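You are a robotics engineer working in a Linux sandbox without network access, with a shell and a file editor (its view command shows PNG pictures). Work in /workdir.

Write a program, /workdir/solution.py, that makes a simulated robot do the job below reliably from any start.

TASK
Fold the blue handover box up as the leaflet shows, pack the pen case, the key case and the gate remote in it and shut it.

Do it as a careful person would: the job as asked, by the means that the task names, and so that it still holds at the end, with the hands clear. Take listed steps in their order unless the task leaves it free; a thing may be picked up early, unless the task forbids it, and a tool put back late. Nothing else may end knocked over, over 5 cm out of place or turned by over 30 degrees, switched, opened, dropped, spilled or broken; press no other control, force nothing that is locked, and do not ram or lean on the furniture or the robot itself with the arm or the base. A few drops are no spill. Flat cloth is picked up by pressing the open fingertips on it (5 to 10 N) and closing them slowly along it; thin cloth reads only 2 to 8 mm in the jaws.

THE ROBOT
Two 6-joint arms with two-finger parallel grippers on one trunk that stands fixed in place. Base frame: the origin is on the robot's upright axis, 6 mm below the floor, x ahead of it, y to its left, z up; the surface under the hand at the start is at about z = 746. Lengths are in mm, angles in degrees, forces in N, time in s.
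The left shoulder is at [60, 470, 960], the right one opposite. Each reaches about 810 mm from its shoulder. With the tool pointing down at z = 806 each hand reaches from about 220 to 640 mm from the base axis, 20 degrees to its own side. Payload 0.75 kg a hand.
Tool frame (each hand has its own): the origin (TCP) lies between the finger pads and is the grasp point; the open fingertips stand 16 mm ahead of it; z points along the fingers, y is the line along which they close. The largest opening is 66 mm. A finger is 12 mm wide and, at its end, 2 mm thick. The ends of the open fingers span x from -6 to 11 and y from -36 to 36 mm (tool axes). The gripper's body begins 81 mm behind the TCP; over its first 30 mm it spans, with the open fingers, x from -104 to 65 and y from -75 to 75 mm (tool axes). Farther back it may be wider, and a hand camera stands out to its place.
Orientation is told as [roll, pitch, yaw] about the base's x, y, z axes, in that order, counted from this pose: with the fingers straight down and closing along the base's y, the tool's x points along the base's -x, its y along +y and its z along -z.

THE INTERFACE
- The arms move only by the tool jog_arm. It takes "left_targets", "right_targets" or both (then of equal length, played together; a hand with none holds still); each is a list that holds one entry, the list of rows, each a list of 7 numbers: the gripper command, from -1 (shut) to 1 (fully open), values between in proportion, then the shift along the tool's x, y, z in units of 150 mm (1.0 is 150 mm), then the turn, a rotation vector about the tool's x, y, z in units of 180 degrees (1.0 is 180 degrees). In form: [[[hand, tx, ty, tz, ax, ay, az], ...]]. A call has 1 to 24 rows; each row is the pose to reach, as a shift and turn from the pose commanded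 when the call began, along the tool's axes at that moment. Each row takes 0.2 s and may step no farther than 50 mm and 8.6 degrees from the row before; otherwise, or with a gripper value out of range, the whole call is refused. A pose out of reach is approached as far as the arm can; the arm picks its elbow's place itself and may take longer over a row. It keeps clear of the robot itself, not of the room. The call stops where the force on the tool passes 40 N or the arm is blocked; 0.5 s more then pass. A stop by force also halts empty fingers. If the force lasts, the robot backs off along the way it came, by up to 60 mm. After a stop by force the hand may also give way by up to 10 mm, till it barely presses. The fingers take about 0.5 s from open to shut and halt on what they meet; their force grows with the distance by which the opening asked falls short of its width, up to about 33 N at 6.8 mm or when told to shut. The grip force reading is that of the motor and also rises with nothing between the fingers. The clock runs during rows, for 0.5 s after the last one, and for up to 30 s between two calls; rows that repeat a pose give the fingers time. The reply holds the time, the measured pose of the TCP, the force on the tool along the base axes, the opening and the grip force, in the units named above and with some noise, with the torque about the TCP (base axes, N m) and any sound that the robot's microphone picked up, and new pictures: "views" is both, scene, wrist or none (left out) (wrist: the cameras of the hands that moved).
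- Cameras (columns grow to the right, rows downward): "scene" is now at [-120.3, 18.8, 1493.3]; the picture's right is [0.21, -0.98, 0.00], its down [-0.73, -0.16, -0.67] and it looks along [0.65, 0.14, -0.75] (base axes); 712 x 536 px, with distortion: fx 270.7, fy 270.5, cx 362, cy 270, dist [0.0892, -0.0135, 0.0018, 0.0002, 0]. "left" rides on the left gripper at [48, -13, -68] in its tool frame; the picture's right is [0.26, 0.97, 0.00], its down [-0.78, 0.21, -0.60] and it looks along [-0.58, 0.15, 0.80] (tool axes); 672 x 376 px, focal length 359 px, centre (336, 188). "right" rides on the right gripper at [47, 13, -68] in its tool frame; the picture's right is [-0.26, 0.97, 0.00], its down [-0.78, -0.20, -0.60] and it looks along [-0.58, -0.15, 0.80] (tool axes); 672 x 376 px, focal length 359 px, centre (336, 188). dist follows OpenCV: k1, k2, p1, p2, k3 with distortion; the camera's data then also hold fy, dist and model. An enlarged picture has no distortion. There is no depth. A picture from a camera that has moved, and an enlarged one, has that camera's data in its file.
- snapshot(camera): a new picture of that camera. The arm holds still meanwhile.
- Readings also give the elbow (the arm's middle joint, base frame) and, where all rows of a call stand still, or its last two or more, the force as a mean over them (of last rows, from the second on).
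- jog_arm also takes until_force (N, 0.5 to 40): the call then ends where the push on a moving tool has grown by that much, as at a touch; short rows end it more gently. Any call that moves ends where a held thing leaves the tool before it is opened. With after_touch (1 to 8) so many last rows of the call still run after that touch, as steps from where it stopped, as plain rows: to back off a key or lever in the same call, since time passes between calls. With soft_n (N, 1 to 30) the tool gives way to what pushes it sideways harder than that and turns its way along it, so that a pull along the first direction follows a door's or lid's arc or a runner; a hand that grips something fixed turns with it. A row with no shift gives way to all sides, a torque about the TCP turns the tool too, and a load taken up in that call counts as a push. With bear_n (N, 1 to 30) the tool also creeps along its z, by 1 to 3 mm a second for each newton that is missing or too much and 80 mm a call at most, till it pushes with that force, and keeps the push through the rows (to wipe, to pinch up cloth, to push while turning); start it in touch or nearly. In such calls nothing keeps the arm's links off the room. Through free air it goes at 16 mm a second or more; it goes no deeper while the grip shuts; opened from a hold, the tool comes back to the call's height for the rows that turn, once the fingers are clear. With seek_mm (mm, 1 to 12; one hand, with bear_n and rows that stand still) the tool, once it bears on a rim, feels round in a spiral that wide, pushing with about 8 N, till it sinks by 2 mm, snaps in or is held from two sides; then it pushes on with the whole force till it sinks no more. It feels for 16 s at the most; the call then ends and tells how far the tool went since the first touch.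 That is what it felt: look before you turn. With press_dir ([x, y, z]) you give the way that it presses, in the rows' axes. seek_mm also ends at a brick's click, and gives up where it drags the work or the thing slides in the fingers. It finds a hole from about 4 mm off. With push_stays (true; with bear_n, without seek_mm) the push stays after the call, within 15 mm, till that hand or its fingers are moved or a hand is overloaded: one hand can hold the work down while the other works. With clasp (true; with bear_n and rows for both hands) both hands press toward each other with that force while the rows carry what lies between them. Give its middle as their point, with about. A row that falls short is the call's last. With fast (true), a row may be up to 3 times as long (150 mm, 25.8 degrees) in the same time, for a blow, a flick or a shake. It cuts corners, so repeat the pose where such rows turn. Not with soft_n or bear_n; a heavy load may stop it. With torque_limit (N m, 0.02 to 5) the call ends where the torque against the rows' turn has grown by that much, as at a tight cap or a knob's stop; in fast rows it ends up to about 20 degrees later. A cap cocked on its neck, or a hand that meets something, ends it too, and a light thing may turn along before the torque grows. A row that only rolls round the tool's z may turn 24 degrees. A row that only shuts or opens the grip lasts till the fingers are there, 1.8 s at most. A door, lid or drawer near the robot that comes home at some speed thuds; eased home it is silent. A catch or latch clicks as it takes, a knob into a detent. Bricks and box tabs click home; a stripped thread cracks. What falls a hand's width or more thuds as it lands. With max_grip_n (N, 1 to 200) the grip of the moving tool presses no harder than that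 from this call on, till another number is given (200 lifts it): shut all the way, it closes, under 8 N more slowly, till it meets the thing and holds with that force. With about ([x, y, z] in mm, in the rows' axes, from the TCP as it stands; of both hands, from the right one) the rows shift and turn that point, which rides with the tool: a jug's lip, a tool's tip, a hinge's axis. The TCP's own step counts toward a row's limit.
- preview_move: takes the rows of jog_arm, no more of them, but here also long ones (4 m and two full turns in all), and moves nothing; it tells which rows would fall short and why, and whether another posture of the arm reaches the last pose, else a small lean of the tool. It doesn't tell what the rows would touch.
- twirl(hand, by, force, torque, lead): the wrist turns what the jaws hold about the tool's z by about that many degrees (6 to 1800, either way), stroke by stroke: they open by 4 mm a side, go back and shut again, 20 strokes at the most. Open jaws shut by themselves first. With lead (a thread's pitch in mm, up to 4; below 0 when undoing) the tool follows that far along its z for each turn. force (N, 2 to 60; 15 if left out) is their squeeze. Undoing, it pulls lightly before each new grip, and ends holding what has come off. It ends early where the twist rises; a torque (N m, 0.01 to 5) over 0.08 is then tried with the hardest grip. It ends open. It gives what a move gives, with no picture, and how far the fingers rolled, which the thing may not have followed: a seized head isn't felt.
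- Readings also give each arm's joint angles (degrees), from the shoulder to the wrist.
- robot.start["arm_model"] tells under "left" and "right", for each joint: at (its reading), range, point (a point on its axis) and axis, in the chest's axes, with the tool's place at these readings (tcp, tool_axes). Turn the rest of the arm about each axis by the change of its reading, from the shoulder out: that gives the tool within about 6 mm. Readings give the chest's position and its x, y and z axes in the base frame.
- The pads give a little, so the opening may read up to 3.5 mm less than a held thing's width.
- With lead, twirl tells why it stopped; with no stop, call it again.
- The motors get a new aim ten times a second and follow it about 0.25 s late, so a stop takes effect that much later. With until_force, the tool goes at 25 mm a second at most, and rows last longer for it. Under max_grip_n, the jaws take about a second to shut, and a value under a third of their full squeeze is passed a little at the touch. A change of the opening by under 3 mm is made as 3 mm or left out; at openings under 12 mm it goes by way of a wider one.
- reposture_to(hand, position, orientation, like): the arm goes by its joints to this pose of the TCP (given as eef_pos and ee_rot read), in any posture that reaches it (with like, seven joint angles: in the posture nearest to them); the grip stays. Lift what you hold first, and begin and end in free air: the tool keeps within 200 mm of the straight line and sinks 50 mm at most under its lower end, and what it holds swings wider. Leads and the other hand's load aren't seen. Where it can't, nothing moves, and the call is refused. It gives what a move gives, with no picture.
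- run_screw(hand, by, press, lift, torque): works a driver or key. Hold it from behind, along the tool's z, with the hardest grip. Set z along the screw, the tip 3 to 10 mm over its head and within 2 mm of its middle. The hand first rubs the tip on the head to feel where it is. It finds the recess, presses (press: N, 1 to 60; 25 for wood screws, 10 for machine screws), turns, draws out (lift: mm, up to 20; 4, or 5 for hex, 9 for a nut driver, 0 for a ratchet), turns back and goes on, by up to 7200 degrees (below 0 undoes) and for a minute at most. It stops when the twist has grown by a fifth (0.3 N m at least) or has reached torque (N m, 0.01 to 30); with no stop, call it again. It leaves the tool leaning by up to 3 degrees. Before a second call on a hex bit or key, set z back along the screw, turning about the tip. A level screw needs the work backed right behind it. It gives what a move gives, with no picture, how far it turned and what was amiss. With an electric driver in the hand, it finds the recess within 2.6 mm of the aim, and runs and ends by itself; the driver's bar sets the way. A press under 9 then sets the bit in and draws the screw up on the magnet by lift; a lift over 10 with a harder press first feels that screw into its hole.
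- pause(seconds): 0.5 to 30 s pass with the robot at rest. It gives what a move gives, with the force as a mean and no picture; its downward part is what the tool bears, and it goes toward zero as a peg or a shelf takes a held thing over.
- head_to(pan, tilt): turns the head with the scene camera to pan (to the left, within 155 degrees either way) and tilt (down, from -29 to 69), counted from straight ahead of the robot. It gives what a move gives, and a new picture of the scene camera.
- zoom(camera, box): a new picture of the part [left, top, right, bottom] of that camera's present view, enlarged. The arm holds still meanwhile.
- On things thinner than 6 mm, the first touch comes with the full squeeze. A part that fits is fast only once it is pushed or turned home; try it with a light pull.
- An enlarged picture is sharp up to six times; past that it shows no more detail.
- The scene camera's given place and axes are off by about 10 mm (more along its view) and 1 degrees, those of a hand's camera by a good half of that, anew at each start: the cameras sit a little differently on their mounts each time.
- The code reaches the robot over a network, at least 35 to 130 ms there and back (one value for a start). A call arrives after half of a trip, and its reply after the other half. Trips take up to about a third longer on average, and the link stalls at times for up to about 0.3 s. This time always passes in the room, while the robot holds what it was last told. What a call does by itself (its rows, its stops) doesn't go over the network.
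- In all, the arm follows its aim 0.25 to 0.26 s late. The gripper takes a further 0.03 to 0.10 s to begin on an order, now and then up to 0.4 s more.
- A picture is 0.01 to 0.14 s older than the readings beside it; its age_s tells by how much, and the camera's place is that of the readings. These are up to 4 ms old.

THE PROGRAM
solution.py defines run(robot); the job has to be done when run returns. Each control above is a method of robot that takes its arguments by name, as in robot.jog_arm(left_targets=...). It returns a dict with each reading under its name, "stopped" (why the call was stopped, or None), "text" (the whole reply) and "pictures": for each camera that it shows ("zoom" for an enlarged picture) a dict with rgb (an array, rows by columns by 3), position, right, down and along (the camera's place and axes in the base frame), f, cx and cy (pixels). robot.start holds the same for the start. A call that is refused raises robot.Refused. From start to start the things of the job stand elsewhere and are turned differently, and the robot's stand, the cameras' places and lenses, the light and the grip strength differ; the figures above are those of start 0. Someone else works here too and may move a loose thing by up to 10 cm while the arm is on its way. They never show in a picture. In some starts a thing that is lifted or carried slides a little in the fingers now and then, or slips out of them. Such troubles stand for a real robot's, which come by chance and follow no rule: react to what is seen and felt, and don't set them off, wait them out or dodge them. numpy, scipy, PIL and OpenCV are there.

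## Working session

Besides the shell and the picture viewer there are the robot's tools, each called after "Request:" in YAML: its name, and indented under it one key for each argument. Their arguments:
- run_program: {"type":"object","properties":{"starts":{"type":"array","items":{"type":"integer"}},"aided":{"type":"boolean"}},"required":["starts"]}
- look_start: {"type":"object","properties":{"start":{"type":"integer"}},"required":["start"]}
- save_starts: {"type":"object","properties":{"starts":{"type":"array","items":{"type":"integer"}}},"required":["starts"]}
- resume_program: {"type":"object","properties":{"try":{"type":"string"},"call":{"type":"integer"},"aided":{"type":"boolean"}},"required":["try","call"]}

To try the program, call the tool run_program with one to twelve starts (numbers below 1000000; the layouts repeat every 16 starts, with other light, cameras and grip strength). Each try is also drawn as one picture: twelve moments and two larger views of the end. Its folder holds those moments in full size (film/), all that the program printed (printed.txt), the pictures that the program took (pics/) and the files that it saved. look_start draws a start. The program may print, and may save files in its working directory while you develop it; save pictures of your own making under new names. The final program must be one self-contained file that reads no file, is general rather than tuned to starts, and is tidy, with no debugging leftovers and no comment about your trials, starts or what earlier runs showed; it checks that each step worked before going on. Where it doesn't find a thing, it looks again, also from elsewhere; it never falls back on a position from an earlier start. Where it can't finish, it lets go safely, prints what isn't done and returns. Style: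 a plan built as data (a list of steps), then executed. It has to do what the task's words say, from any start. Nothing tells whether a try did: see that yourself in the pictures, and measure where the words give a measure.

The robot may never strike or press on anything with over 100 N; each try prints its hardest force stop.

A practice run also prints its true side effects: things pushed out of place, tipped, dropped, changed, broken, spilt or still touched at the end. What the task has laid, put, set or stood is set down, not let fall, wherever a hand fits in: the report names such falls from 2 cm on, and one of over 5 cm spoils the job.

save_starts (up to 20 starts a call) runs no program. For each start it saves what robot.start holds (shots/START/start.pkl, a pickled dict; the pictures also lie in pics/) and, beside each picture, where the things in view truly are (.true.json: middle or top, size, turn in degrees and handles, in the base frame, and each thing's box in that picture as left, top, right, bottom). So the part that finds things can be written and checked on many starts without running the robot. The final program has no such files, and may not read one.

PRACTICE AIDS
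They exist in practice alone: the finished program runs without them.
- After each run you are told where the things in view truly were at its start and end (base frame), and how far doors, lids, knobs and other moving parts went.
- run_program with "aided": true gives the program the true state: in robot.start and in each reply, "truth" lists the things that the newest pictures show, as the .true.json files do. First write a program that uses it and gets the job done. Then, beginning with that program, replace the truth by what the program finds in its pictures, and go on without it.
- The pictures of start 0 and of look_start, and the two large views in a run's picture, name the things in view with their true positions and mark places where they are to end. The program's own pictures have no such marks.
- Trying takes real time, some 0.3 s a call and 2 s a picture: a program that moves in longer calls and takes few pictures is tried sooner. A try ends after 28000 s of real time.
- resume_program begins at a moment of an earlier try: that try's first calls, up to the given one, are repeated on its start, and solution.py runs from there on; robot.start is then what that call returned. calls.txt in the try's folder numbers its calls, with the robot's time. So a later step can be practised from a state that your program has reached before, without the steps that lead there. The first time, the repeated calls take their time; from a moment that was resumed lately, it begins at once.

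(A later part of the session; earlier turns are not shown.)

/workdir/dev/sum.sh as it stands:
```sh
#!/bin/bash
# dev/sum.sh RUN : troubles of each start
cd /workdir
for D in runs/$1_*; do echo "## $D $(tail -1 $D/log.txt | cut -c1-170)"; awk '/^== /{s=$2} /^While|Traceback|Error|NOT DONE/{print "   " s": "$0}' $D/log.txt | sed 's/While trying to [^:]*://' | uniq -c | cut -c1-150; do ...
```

```bash
cd /workdir; dev/sum.sh 096
```

```text
## runs/096_start1 NOT DONE
      1    6:  the box was moved
      1    7:  the left arm was stopped
      6    11:  the box does not look as it should
      1    11: NOT DONE
## runs/096_start14 ALL DONE box[445, 43, 748],26,t0 L~89.7 R~89.7 LF~89.6 RF~89.6 LB~89.5 RB~89.5 F~89.4 T~90.7 I~88.5 B~88.0 lid~94.6 flap~85.2 LW~89.6 RW~89.5
      1    21:  the wing leans out
      1    23:  the wing leans out
## runs/096_start15 ALL DONE box[364, 77, 742],12,t0 L~89.7 R~89.7 LF~89.6 RF~89.6 LB~89.5 RB~89.5 F~89.4 T~87.2 I~92.0 B~87.7 lid~94.9 flap~84.8 LW~88.8 RW~88.7
      3    21:  the left hand cannot get at the box
      3    23:  the wing leans out
## runs/096_start19 NOT DONE
      1    7:  the side does not stay up
      3    21:  the wing leans out
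      6    23:  the box does not look as it should
      1    23: NOT DONE
## runs/096_start22 ALL DONE box[456, 53, 748],27,t0 L~89.6 R~89.6 LF~89.6 RF~89.6 LB~89.5 RB~89.5 F~89.4 T~90.7 I~88.5 B~88.7 lid~93.9 flap~86.0 LW~90.9 RW~89.4
      3    23:  the wing leans out
## runs/096_start26 ALL DONE box[414, 45, 746],18,t0 L~89.7 R~89.7 LF~89.6 RF~89.6 LB~89.5 RB~89.5 F~89.4 T~90.8 I~88.4 B~87.7 lid~94.9 flap~84.8 LW~88.9 RW~89.1
      2    5:  the left arm was stopped
      2    23:  the wing leans out
## runs/096_start28 ALL DONE box[394, 19, 744],21,t0 L~89.7 R~89.7 LF~89.6 RF~89.6 LB~89.5 RB~89.5 F~89.5 T~93.1 I~86.0 B~87.7 lid~94.9 flap~84.8 LW~88.0 RW~90.4
      3    21:  the wing leans out
      4    23:  the wing leans out
## runs/096_start29 ALL DONE box[411, 16, 735],-5,t0 L~89.7 R~89.7 LF~89.6 RF~89.6 LB~89.5 RB~89.5 F~89.4 T~90.0 I~89.2 B~87.7 lid~94.8 flap~84.9 LW~93.3 RW~95.4
      1    7:  the left arm was stopped
      1    9:  the ear does not stay in
      2    23:  the wing leans out
## runs/096_start4 ALL DONE box[430, 51, 749],19,t0 L~89.7 R~89.7 LF~89.6 RF~89.6 LB~89.5 RB~89.5 F~89.5 T~85.8 I~93.4 B~87.7 lid~94.9 flap~84.9 LW~90.6 RW~88.8
      5    23:  the wing leans out
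## runs/096_start7 ALL DONE box[426, 65, 740],17,t0 L~89.7 R~89.7 LF~89.6 RF~89.6 LB~89.5 RB~89.5 F~89.5 T~93.7 I~85.4 B~87.7 lid~94.8 flap~84.9 LW~90.7 RW~89.8
      2    5:  the left arm was stopped
      1    21:  the wing leans out
      1    23:  the wing leans out
## runs/096_start8 NOT DONE
      2    16:  the front wall has not locked
      4    16:  the box does not look as it should
      1    16: NOT DONE
## runs/096_start9 ALL DONE box[429, 56, 741],20,t0 L~89.7 R~89.7 LF~89.6 RF~89.6 LB~89.5 RB~89.5 F~89.4 T~91.5 I~87.7 B~87.7 lid~94.8 flap~84.9 LW~90.3 RW~90.4
```

```bash
cd /workdir && bash dev/sum.sh 096 2>&1 | head -120; wc -l src/*.py
```

```text
## runs/096_start1 NOT DONE
      1    6:  the box was moved
      1    7:  the left arm was stopped
      6    11:  the box does not look as it should
      1    11: NOT DONE
## runs/096_start14 ALL DONE box[445, 43, 748],26,t0 L~89.7 R~89.7 LF~89.6 RF~89.6 LB~89.5 RB~89.5 F~89.4 T~90.7 I~88.5 B~88.0 lid~94.6 flap~85.2 LW~89.6 RW~89.5
      1    21:  the wing leans out
      1    23:  the wing leans out
## runs/096_start15 ALL DONE box[364, 77, 742],12,t0 L~89.7 R~89.7 LF~89.6 RF~89.6 LB~89.5 RB~89.5 F~89.4 T~87.2 I~92.0 B~87.7 lid~94.9 flap~84.8 LW~88.8 RW~88.7
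      3    21:  the left hand cannot get at the box
      3    23:  the wing leans out
## runs/096_start19 NOT DONE
      1    7:  the side does not stay up
      3    21:  the wing leans out
      6    23:  the box does not look as it should
      1    23: NOT DONE
## runs/096_start22 ALL DONE box[456, 53, 748],27,t0 L~89.6 R~89.6 LF~89.6 RF~89.6 LB~89.5 RB~89.5 F~89.4 T~90.7 I~88.5 B~88.7 lid~93.9 flap~86.0 LW~90.9 RW~89.4
      3    23:  the wing leans out
## runs/096_start26 ALL DONE box[414, 45, 746],18,t0 L~89.7 R~89.7 LF~89.6 RF~89.6 LB~89.5 RB~89.5 F~89.4 T~90.8 I~88.4 B~87.7 lid~94.9 flap~84.8 LW~88.9 RW~89.1
      2    5:  the left arm was stopped
      2    23:  the wing leans out
## runs/096_start28 ALL DONE box[394, 19, 744],21,t0 L~89.7 R~89.7 LF~89.6 RF~89.6 LB~89.5 RB~89.5 F~89.5 T~93.1 I~86.0 B~87.7 lid~94.9 flap~84.8 LW~88.0 RW~90.4
      3    21:  the wing leans out
      4    23:  the wing leans out
## runs/096_start29 ALL DONE box[411, 16, 735],-5,t0 L~89.7 R~89.7 LF~89.6 RF~89.6 LB~89.5 RB~89.5 F~89.4 T~90.0 I~89.2 B~87.7 lid~94.8 flap~84.9 LW~93.3 RW~95.4
      1    7:  the left arm was stopped
      1    9:  the ear does not stay in
      2    23:  the wing leans out
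## runs/096_start4 ALL DONE box[430, 51, 749],19,t0 L~89.7 R~89.7 LF~89.6 RF~89.6 LB~89.5 RB~89.5 F~89.5 T~85.8 I~93.4 B~87.7 lid~94.9 flap~84.9 LW~90.6 RW~88.8
      5    23:  the wing leans out
## runs/096_start7 ALL DONE box[426, 65, 740],17,t0 L~89.7 R~89.7 LF~89.6 RF~89.6 LB~89.5 RB~89.5 F~89.5 T~93.7 I~85.4 B~87.7 lid~94.8 flap~84.9 LW~90.7 RW~89.8
      2    5:  the left arm was stopped
      1    21:  the wing leans out
      1    23:  the wing leans out
## runs/096_start8 NOT DONE
      2    16:  the front wall has not locked
      4    16:  the box does not look as it should
      1    16: NOT DONE
## runs/096_start9 ALL DONE box[429, 56, 741],20,t0 L~89.7 R~89.7 LF~89.6 RF~89.6 LB~89.5 RB~89.5 F~89.4 T~91.5 I~87.7 B~87.7 lid~94.8 flap~84.9 LW~90.3 RW~90.4
   132 src/a_geom.py
   334 src/b_arm.py
   151 src/c_box.py
   276 src/d_vision.py
   238 src/e_cell.py
   267 src/f_stroke.py
   427 src/g_fold.py
   256 src/h_pack.py
    76 src/i_run.py
  2157 total
```

```bash
cd /workdir && cat src/g_fold.py
```

```text
# ---------------------------------------------------------------- folding

PRESS = 29.0
PINCH_X = 5.0


def set_down(arm, stance, x, height, roll, opening):
    """Lower the inner fingertip onto the card and press it. Returns the stance at the height felt."""
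    arm.follow(stance.path((x, height, roll, opening), (x, 8, roll, opening), spacing=6) + stance.path(
        *[(x, z, roll, opening) for z in (8, 4, 2, 0)], (x, 0, roll, opening, 18)))
    note(CELL[0], f'pressed {stance.roll(arm):.1f}', arm, stance.inner)  #DEV
    if stance.tip(arm)[2] > 9:
        raise Trouble("a finger came down on raised card")
    return stance.moved(shift(Z * np.clip(stance.tip(arm)[2], -4, 4)))


def pinch_up(arm, stance, x, dip, wide, span, squeeze, roll, turn, wait):
    """Press the floor with one finger, pinch the side's edge with the other and roll it up. Returns whether the pinch held."""
    lean = dip
    for _ in range(2 if dip else 1):
        arm.follow(stance.path(*[(x, 0, lean, wide, PRESS)] * 3))
        lean += np.clip(dip - stance.roll(arm), -1.2, 2)
        print('   dip', round(stance.roll(arm), 1), round(lean, 1), end='')  #DEV
    closing = stance.path((x, 0, lean, wide, PRESS), (x, 0, lean, span + x, PRESS))
    for goal in closing:
        goal.opening = span - 3.5
    arm.follow(closing, max_grip_n=squeeze)
    note(CELL[0], f'pinched {stance.roll(arm):.1f}', arm, stance.inner)  #DEV
    rolling = stance.path((x, 0, lean, arm.opening, PRESS, 3.5), (x, 0, roll, arm.opening, PRESS - roll / 6, 3))
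    for goal in rolling:
        goal.opening = arm.grip
    arm.follow(rolling, turn=turn)
    held = arm.reply[arm.side + "_finger_force"] > 2
    arm.hold(wait if held else 0.5)
    note(CELL[0], f'held {stance.roll(arm):.1f}', arm, stance.inner)  #DEV
    arm.ease(0.7, 0.45)
    arm.follow(stance.path((x, 0, roll, arm.opening, 8), (x, 0, roll - 9, wide, 2), (x, 3, 0, wide), (x, 8, 0, wide)))
    return held


def crease_over(arm, stance, x, wide):
    """Press the floor with one finger, shut the jaws on the raised side and bend it past upright."""
    arm.follow(stance.path((x, 0, 0, wide, 15), (x, 0, 0, 0, 15)), max_grip_n=200)
    note(CELL[0], 'shut', arm, stance.inner)  #DEV
    if arm.opening < 5:
        arm.follow(stance.path((x, 0, 0, 0, 15), (x, 0, 32, 0, 10)), turn=2.5)
        arm.hold(4)
        note(CELL[0], f'over {stance.roll(arm):.1f}', arm, stance.inner)  #DEV
        arm.follow(stance.path((x, 0, 32, 0, 10), (x, 0, 0, x, 3)))
    arm.follow(stance.path((x, 0, 0, x, 3), (x, 0, -3, x + 18), (x + 4, 12, -3, x + 26)))
    arm.move(shift(Z * 55) @ arm.target, pace=12)


# Lean and squeeze of the hand, tried in turn when the pinch pops off the card's edge: for a raised side, and for a flat one.
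PINCHES = [(0, 17), (0, 21), (0, 14)], [(0, 17), (8, 14), (-8, 14), (0, 14), (8, 17), (-8, 17)]


def pinch_stroke(cell, name, dip, wide, pitch):
    keys = [(PINCH_X, 8, dip, wide)] + [(PINCH_X, 0, roll, 40) for roll in (16, 32, 48)]
    stroke = Stroke(cell, cell.left, [cell.box.crease(name)], keys, (pitch, *{0, 8, -8} - {pitch}), radii=(390, 490))
    stroke.bias *= 25
    return stroke


def order_sides(cell):
    """Begin with the side that is easier to get at; once it stands, the box can be moved by it."""
    cell.look()
    cell.sides.sort(key=lambda name: pinch_stroke(cell, name, 0, OPEN, 0).strains(cell.box.T[None]).min() + name[1] / 2)


def raise_side(cell, number):
    """Work a side up in stages, since the card takes a set only by and by."""
    name, arm, held = cell.sides[number], cell.left, False
    pinches = [list(choices) for choices in PINCHES]
    for _ in range(14):
        rest = max(0.0, cell.angle(name, -3, 99))
        if rest > 58:
            return
        span, flat = SIDE_H * (cos(rest) - 0.09 * sin(rest)), bool(rest < 6)
        pitch, squeeze = pinches[flat][0]
        dip, wide = -125 / span * flat, min(OPEN, span + (13 if rest < 32 else 19))
        stroke = pinch_stroke(cell, name, dip, wide, pitch)
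        place_for(cell, left_hold(cell), stroke)
        stance = set_down(arm, stroke.begin(), *stroke.keys[0])
        if rest >= 32:
            crease_over(arm, stance, PINCH_X, wide)
            continue
        stage = (47, 3, 6) if rest > 7 else (25, 1.5, 5) if held else (16, 1, 8)
        held = pinch_up(arm, stance, PINCH_X, dip, wide, span, squeeze, *stage)
        if not held:
            pinches[flat].append(pinches[flat].pop(0))
    raise Trouble("the side does not stay up")


def overbend_side(cell, number):
    """Grip a raised side and bend it far over the floor, so that it will rest nearly upright."""
    name, arm = cell.sides[number], cell.left
    rest = cell.angle(name, 45, 99)
    keys = [astride(rest, 70, 36), astride(rest, 34, 36)]
    keys += [(*astride(angle, 34, 0), 0.18 * (angle - rest)) for angle in np.linspace(rest, 145, 7)]
    stroke = Stroke(cell, arm, [cell.box.crease(name)], keys)
    place_for(cell, left_hold(cell), stroke)
    stance = stroke.begin()
    arm.follow(stance.path(*keys[:2], spacing=6))
    arm.settle(1)
    clamp(arm)
    arm.follow(stance.path(*keys[2:]))
    arm.hold(10)
    note(cell, f'overbent {stance.roll(arm):.1f}', arm, stance.inner)  #DEV
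    arm.follow(stance.path(*keys[:3:-1], astride(88, 34, 0), spacing=6))
    arm.jaws(30, 3)
    arm.withdraw(45)
    cell.box = cell.box.folded({("front ear", name[1]): -8.0, ("back ear", name[1]): -8.0})
    if cell.angle(name, 45, 99) < 79:
        raise Trouble("the side leans out")


def ear_stroke(cell, name, most):
    """Stroke with one finger standing on the floor, while the other one closes and turns toward it and takes the ear along."""
    box, arm = Box(np.eye(4), cell.box.folds), cell.left
    rest, card, others = box.folds[name], box.raised_points(), box.raised_points(carried_by(name))
    hinge = vec(name[1] * SIDE_X, PANELS[name][1][1], CARD / 2)
    along, inward = -Y * np.sign(hinge[1]), -X * name[1]
    sense = np.cross(inward, along)[2]

    def frame(end, radius):
        return pose(spin(Z * heading(inward)), hinge + radius * (inward * sin(end) - along * cos(end)))

    def merit(plan):
        start, end, radius = plan
        stances = [Pivot(frame(end, radius), inner=inner) for inner in (1, -1)]
        room = min(7, *[arm.clearance(card, stance.pose(0, 0, sense * start, OPEN), OPEN) for stance in stances])
        room += min(0, arm.clearance(others, stances[0].pose(0, 0, sense * end, 3), 3)) / 8
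        return min(end, rest + 95) + 12 * room + 0.3 * radius

    plans = itertools.product(rest + np.arange(0, 30, 7), range(most, 69, -10), (40, 45, 50))
    start, end, radius = max(((start, end, radius) for start, end, radius in plans
                              if 17 < radius * cos(end - rest) + OPEN * sin(start - rest) < 44), key=merit)
    print('  ear plan', round(start), end, radius, round(arm.clearance(card, Pivot(frame(end, radius)).pose(0, 0, sense * start, OPEN), OPEN), 1))  #DEV
    keys = [(0, 62, sense * start, OPEN), *np.linspace((0, 0, sense * start, OPEN, 18), (0, 0, sense * end, 3, 18), 5)]
    return Stroke(cell, arm, [frame(end, radius)], keys, radii=(330, 520), kind=Pivot)


def sweep_ear(stroke):
    arm, keys = stroke.arm, stroke.keys
    stance = set_down(arm, stroke.begin(), *keys[0])
    arm.follow(stance.path(*keys[1:], spacing=4), max_grip_n=200)
    arm.hold(8)
    note(CELL[0], 'swept', arm, stance.inner)  #DEV
    arm.follow(stance.path(*[(*key[:4], 8) for key in keys[:1:-1]], spacing=5), turn=6)
    arm.move(shift(Z * 65) @ arm.target, pace=12)


def turn_ear_in(cell, name, least, most):
    for count in range(6):
        cell.look({("side", name[1]): (60, 99), name: (-15, 120)})
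        if cell.box.folds[name] > least - max(0, count - 2):
            return
        stroke = ear_stroke(cell, name, most)
        place_for(cell, left_hold(cell), stroke)
        sweep_ear(stroke)
    raise Trouble("the ear does not stay in")


def straighten_side(cell, s):
    cell.look({("side", s): (60, 99)})
    place_for(cell, left_hold(cell), side_grip(cell, s))
    Hold(side_grip(cell, s)).release()
    cell.look({("side", s): (60, 99)})


def beneath(angle, reach):
    """Key with the lower finger of the open, leaning hand under a panel that stands at this angle."""
    return -reach * cos(angle) + OPEN * cos(45), max(6, reach * sin(angle)) + OPEN * sin(45), -45, OPEN


def sweep_up(cell, arm, name, along, length, end, grip, lift):
    """One hand lifts the box, so that the other gets a finger under this panel and can swing it up."""
    reach = length - 22
    keys = [beneath(0, length + 13), beneath(0, reach + 4), beneath(1000 / reach, reach)]
    keys += [beneath(angle, reach) for angle in range(20, end + 1, 10)]
    stroke = Stroke(cell, arm, [cell.box.crease(name, along)], keys, (0, 10, -10, 20, -20))
    hold = hold_for(cell, grip, stroke)
    stance = stroke.begin()
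    hold.lift(*lift)
    arm.follow(stance.path(*keys[:3]))
    hold.press(-8 * Z)
    note(cell, 'under', arm, -stance.inner)  #DEV
    arm.follow(stance.path(*keys[2:], spacing=length / 38))
    arm.hold(8)
    note(cell, 'up', arm, -stance.inner)  #DEV
    arm.follow(stance.path(*keys[:4:-1], beneath(35, length + 22), spacing=length / 25))
    hold.press(0 * Z)


def raise_front(cell):
    for _ in range(4):
        if cell.angle("front", -3, 75) > 22:
            return
        sweep_up(cell, cell.right, "front", -55, 110, 70, left_hold(cell), (30, 0))
    raise Trouble("the front wall does not stay up")


def tucking(angle, roll, press):
    """Key with one finger outside the front wall and the other on the inner wall, which is bent down by this angle."""
    x, z = vec(3, 53) + 39 * vec(cos(angle), -sin(angle)) + CARD / 2 * vec(sin(angle), cos(angle))
    return x, z, roll, (x + 3) / cos(roll), press, 0


# The jaws bend the two creases of the wall's top, each in turn, against the floor.
BENDING = [(-62, 50, -45, 35), (-52, 33, -45, 18), *[(-55, 26, -38, 0)] * 4, *[(-58, 9, -22, 0)] * 4, (-48, 26, -30, 20),
           *[(-42, 22, -35, 14)] * 3, *[(-44, 18, -35, 0)] * 4, (-47, 6, -18, 0, 3), (-47, 1, -5, 0, 6), (-47, 1, 16, 0, 7)]
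UNBENDING = [(-45, 3, -15, 8), (-42, 20, -20, 22), (-50, 80, -25, 36), (-95, 85, -35, 10)]
# One finger pushes the front wall upright, while the other takes the inner wall over and down.
ROLLING = [(-90, 46, -35, 10, 0, 0), (-66, 46, -35, 20, 0, 0), (-50, 56, -35, 40, 1, 2.5), (-32, 62, -38, 55, 2, 3),
           (-6, 63, -42, 62, 3, 3.5), (5, 64, -43, 42, 2, 4), (20, 70, -43, 46, 1, 4), (29, 70, -42, 50, 1, 4),
           (35, 69, -42, 54, 2, 4), (39, 52, -28, 50, 10, 1), tucking(20, -20, 10), tucking(35, -15, 9),
           tucking(55, -8, 7), tucking(75, -3, 5), tucking(88, 0, 4)]
# An inner wall that hangs over already must not be pressed before the front wall stands.
ROLLING_AGAIN = [ROLLING[4], ROLLING[6], (35, 66, -42, 48, 2, 4), (39, 45, -28, 45, 5, 3)] + ROLLING[10:]
FRONT_CREASES = {"front": (0, 99), "top": (30, 60), "inner": (-60, 135)}
LOCKED = dict.fromkeys([*FRONT_CREASES, *itertools.product(("side", "front ear"), (-1, 1))], 90)


def anchor_for(cell, stroke):
    """Place the box for a stroke of the right hand, and hold its floor down with the left."""
    if cell.hold and not cell.hold.opening:
        if stroke.strains(cell.box.T[None]).min() < 1.5:
            return
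        cell.hold.release()
        cell.look()
    anchor = floor_press(cell, -30)
    place_for(cell, left_hold(cell), anchor, stroke)
    Hold(anchor).press(-26 * Z - 5 * cell.box.T[:3, 1])
    cell.look()


def bend_top(cell):
    arm = cell.right
    for _ in range(3):
        cell.look(FRONT_CREASES)
        if cell.box.folds["top"] + cell.box.folds["inner"] > 35:
            return
        entry = (*astride(cell.box.folds["front"], 118, 45)[:2], -45, 45)
        frames = [cell.box.crease("front", along) for along in (-10, -40, -60)]
        stroke = Stroke(cell, arm, frames, [entry] + BENDING, (-25, -15, -33), twists=(0, 0.6))
        anchor_for(cell, stroke)
        stance = stroke.begin()
        arm.follow(stance.path(*stroke.keys, spacing=2.5), max_grip_n=200)
        arm.hold(9)
        note(cell, 'bent', arm, stance.inner)  #DEV
        arm.follow(stance.path(BENDING[-1], *UNBENDING, spacing=4))
    raise Trouble("the wall's top takes no crease")


def roll_over(arm, stance, keys):
    """Follow the keys one by one, and correct the push by how far the fingertip lags or runs ahead."""
    extra = np.zeros(6)
    for last, key in zip(keys, keys[1:]):
        arm.follow(stance.path(last + extra, key + extra, spacing=2.5), max_grip_n=200)
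        note(CELL[0], f'rolled {key[0] - 79:.0f},{key[1] + 1.5:.0f} x{extra[5]:.1f}', arm, stance.inner)  #DEV
        lag = (key[0] - stance.tip(arm)[0]) / arm.compliance(stance.frame[:3, 0])
        extra[5] = max(-1.5, extra[5] + np.clip(0.8 * lag, -1.5, 1.5))


def work_down(arm, stance):
    """Squeeze the doubled wall, and rock the jaws down it till they have dragged its tabs into the slots."""
    clamp(arm, 26)
    arm.hold(3)
    rocking = [about(arm.tip(), arm.tool[:3, 1], rock) @ arm.tool for rock in (0, 8, -8, 8, -8, 0)]
    rocking = [T for T in rocking if arm.margin(T) >= min(1, arm.margin(rocking[0]))]
    for count in range(7):
        press = min(20, 8 + 6 * count) if count < 3 or arm.opening < 10 else 10
        arm.follow([Goal(T, 0, -Z * press) for T in rocking])
        note(CELL[0], f'rocked {press}', arm)  #DEV
        if arm.clicks or stance.tip(arm)[2] < 3:
            break
    arm.unload()


def seat_tabs(arm, stance):
    """Get the tabs into their slots, with a fresh grip if need be, and press them home by the wall's top."""
    for count in range(3):
        if count:
            arm.jaws(15, 3)
            arm.move(stance.pose(11, 18, 0, 15))
        work_down(arm, stance)
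        if arm.clicks:
            break
    arm.jaws(26, 3)
    note(CELL[0], 'opened', arm)  #DEV
    arm.move(stance.pose(16.5, 64, 0, 26))
    arm.move(stance.pose(6, 62, 0, 0), 0)
    arm.settle(1)
    arm.follow(stance.path((6, 62, 0, 0), (6, 54, 0, 0), (6, 53.5, 0, 0, 24), spacing=2))
    arm.hold(4)
    note(CELL[0], 'top', arm)  #DEV
    arm.unload()
    arm.move(stance.pose(6, 70, 0, 0))


def front_is_locked(cell):
    """Whether the tabs were heard to click, and the wall is seen to stand by itself."""
    if not cell.right.clicks:
        return False
    cell.park(*cell.free_arms())
    view = cell.box_view({})
    box = track(view, cell.box.folded(LOCKED), {})
    locked = Edges(view, box).agree(110) and Edges(view, box, carried_by("front")).agree(25)
    looked(cell, view, box, FRONT_CREASES, locked)  #DEV
    if locked:
        cell.box = box
    return locked


def lock_front(cell):
    """The left hand holds the floor down, while the right rolls the inner wall over the front ears."""
    if front_is_locked(cell):
        return
    cell.look(FRONT_CREASES)
    arm, folds = cell.right, cell.box.folds
    keys = ROLLING_AGAIN if folds["front"] > 35 and folds["top"] + folds["inner"] > 90 else ROLLING
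    stroke = Stroke(cell, arm, [cell.box.crease("front", -20)], keys, (-25, -15, -35, -40), (1,), (1, 1.35, 0.65))
    anchor_for(cell, stroke)
    if folds["front"] > 82:
        stance = stroke.stances[stroke.easiest()].moved(cell.box.T)
        approach(cell, arm, stance.pose(24, 66, 0, 36), 36)
        arm.move(stance.pose(24, 16, 0, 36))
    else:
        stance, arm.clicks = stroke.begin(), 0
        roll_over(arm, stance, keys)
    seat_tabs(arm, stance)
    cell.park(arm)
    cell.hold.release()
    if not front_is_locked(cell):
        raise Trouble("the front wall has not locked")


def raise_back(cell):
    for _ in range(4):
        cell.look({"back": (-3, 75), "lid": (-6, 60)})
        if cell.box.folds["back"] > 30:
            return
        sweep_up(cell, cell.left, "back", 0, 242, 90, front_grip(cell), (26, 3))
    raise Trouble("the back wall does not stay up")


def turning_stroke(cell, name, along, reach, end, pitches, back):
    rest = cell.box.folds[name]
    keys = [astride(rest, reach, 36)] + [astride(angle, reach, 0) for angle in np.linspace(rest, end, 10)]
    return Stroke(cell, cell.left, [cell.box.crease(name, along)], keys, pitches, back=back)


def turn_panel(stroke, reach, sprung):
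    """Grip a panel, bend it about its crease, and let go of it at the angle to which it will spring back."""
    arm, stance = stroke.arm, stroke.begin()
    clamp(arm)
    arm.follow(stance.path(*stroke.keys[1:], spacing=5.1), turn=5.5)
    arm.hold(8)
    note(CELL[0], 'turned', arm)  #DEV
    arm.follow(stance.path(*[astride(angle, reach, 0) for angle in np.linspace(stroke.keys[-1][2] + 90, sprung, 13)], spacing=6), turn=6)
    arm.jaws(26, 3)
    arm.withdraw(-1.6 * stroke.back[2, 3])


def wing_angle(cell, s):
    cell.look({"back": (21, 66), "flap": (-27, 6), ("wing", s): (-6, 111)})
    return cell.box.folds["wing", s]


def fold_wing(cell, s):
    """Grip a wing by its end and bend it over the lid."""
    for _ in range(4):
        if wing_angle(cell, s) > 70:
            return
        stroke = turning_stroke(cell, ("wing", s), 250, 27, 148, (s * 72, s * 66, s * 77), 60)
        hold_for(cell, front_grip(cell), stroke)
        turn_panel(stroke, 27, 87)
    raise Trouble("the wing does not stay in")


def nipping(angle, slack):
    """Key with the jaws round the outside of a crease that is bent to this angle."""
    roll, reach = angle / 2, 30
    x, z = vec(reach, -CARD - 1.7 * sin(roll)) - 9 * vec(sin(roll), cos(roll)) + slack / 2 * vec(cos(roll), -sin(roll))
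    return x, z, roll, 2 * reach * cos(roll) + CARD * sin(roll) + slack


def nip_wing(cell, s):
    """Squeeze a wing toward the lid, so that it will lean in a little and pass the box's side."""
    name, arm = ("wing", s), cell.left
    rest = wing_angle(cell, s)
    for end in (157, 161, 165):
        keys = [nipping(rest, 17)] + [nipping(angle, -1) for angle in np.linspace(rest, end, 9)]
        stroke = Stroke(cell, arm, [cell.box.crease(name, 225)], keys, s * vec(126, 118, 133), (-s,), back=100)
        hold_for(cell, front_grip(cell), stroke)
        stance = stroke.begin()
        arm.follow(stance.path(*keys, spacing=9), turn=6, max_grip_n=200)
        arm.hold(8)
        note(cell, 'nipped', arm, 0, 'slh')  #DEV
        arm.follow(stance.path(*keys[:1:-1], nipping(93, 17), spacing=9), turn=6)
        arm.withdraw(100)
        rest = wing_angle(cell, s)
        if rest > 90:
            return
    raise Trouble("the wing leans out")


FLAP_REST = 63.0


def fold_flap(cell):
    """Bend the flap so far that it goes into the box, yet springs against the front wall and holds the lid shut."""
    end = 108.0
    for count in range(5):
        cell.look({"back": (21, 66), "flap": (-27, 105)})
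        rest = cell.box.folds["flap"]
        if rest > FLAP_REST - 7:
            return
        end += min(15, FLAP_REST - rest) * (count > 0 and rest > 30)
        stroke = turning_stroke(cell, "flap", 0, 18, end, (0, 12, -12, 24, -24), 40)
        place_for(cell, front_grip(cell), stroke)
        cell.park(cell.right)
        turn_panel(stroke, 18, FLAP_REST)
    raise Trouble("the flap does not stay in")
```

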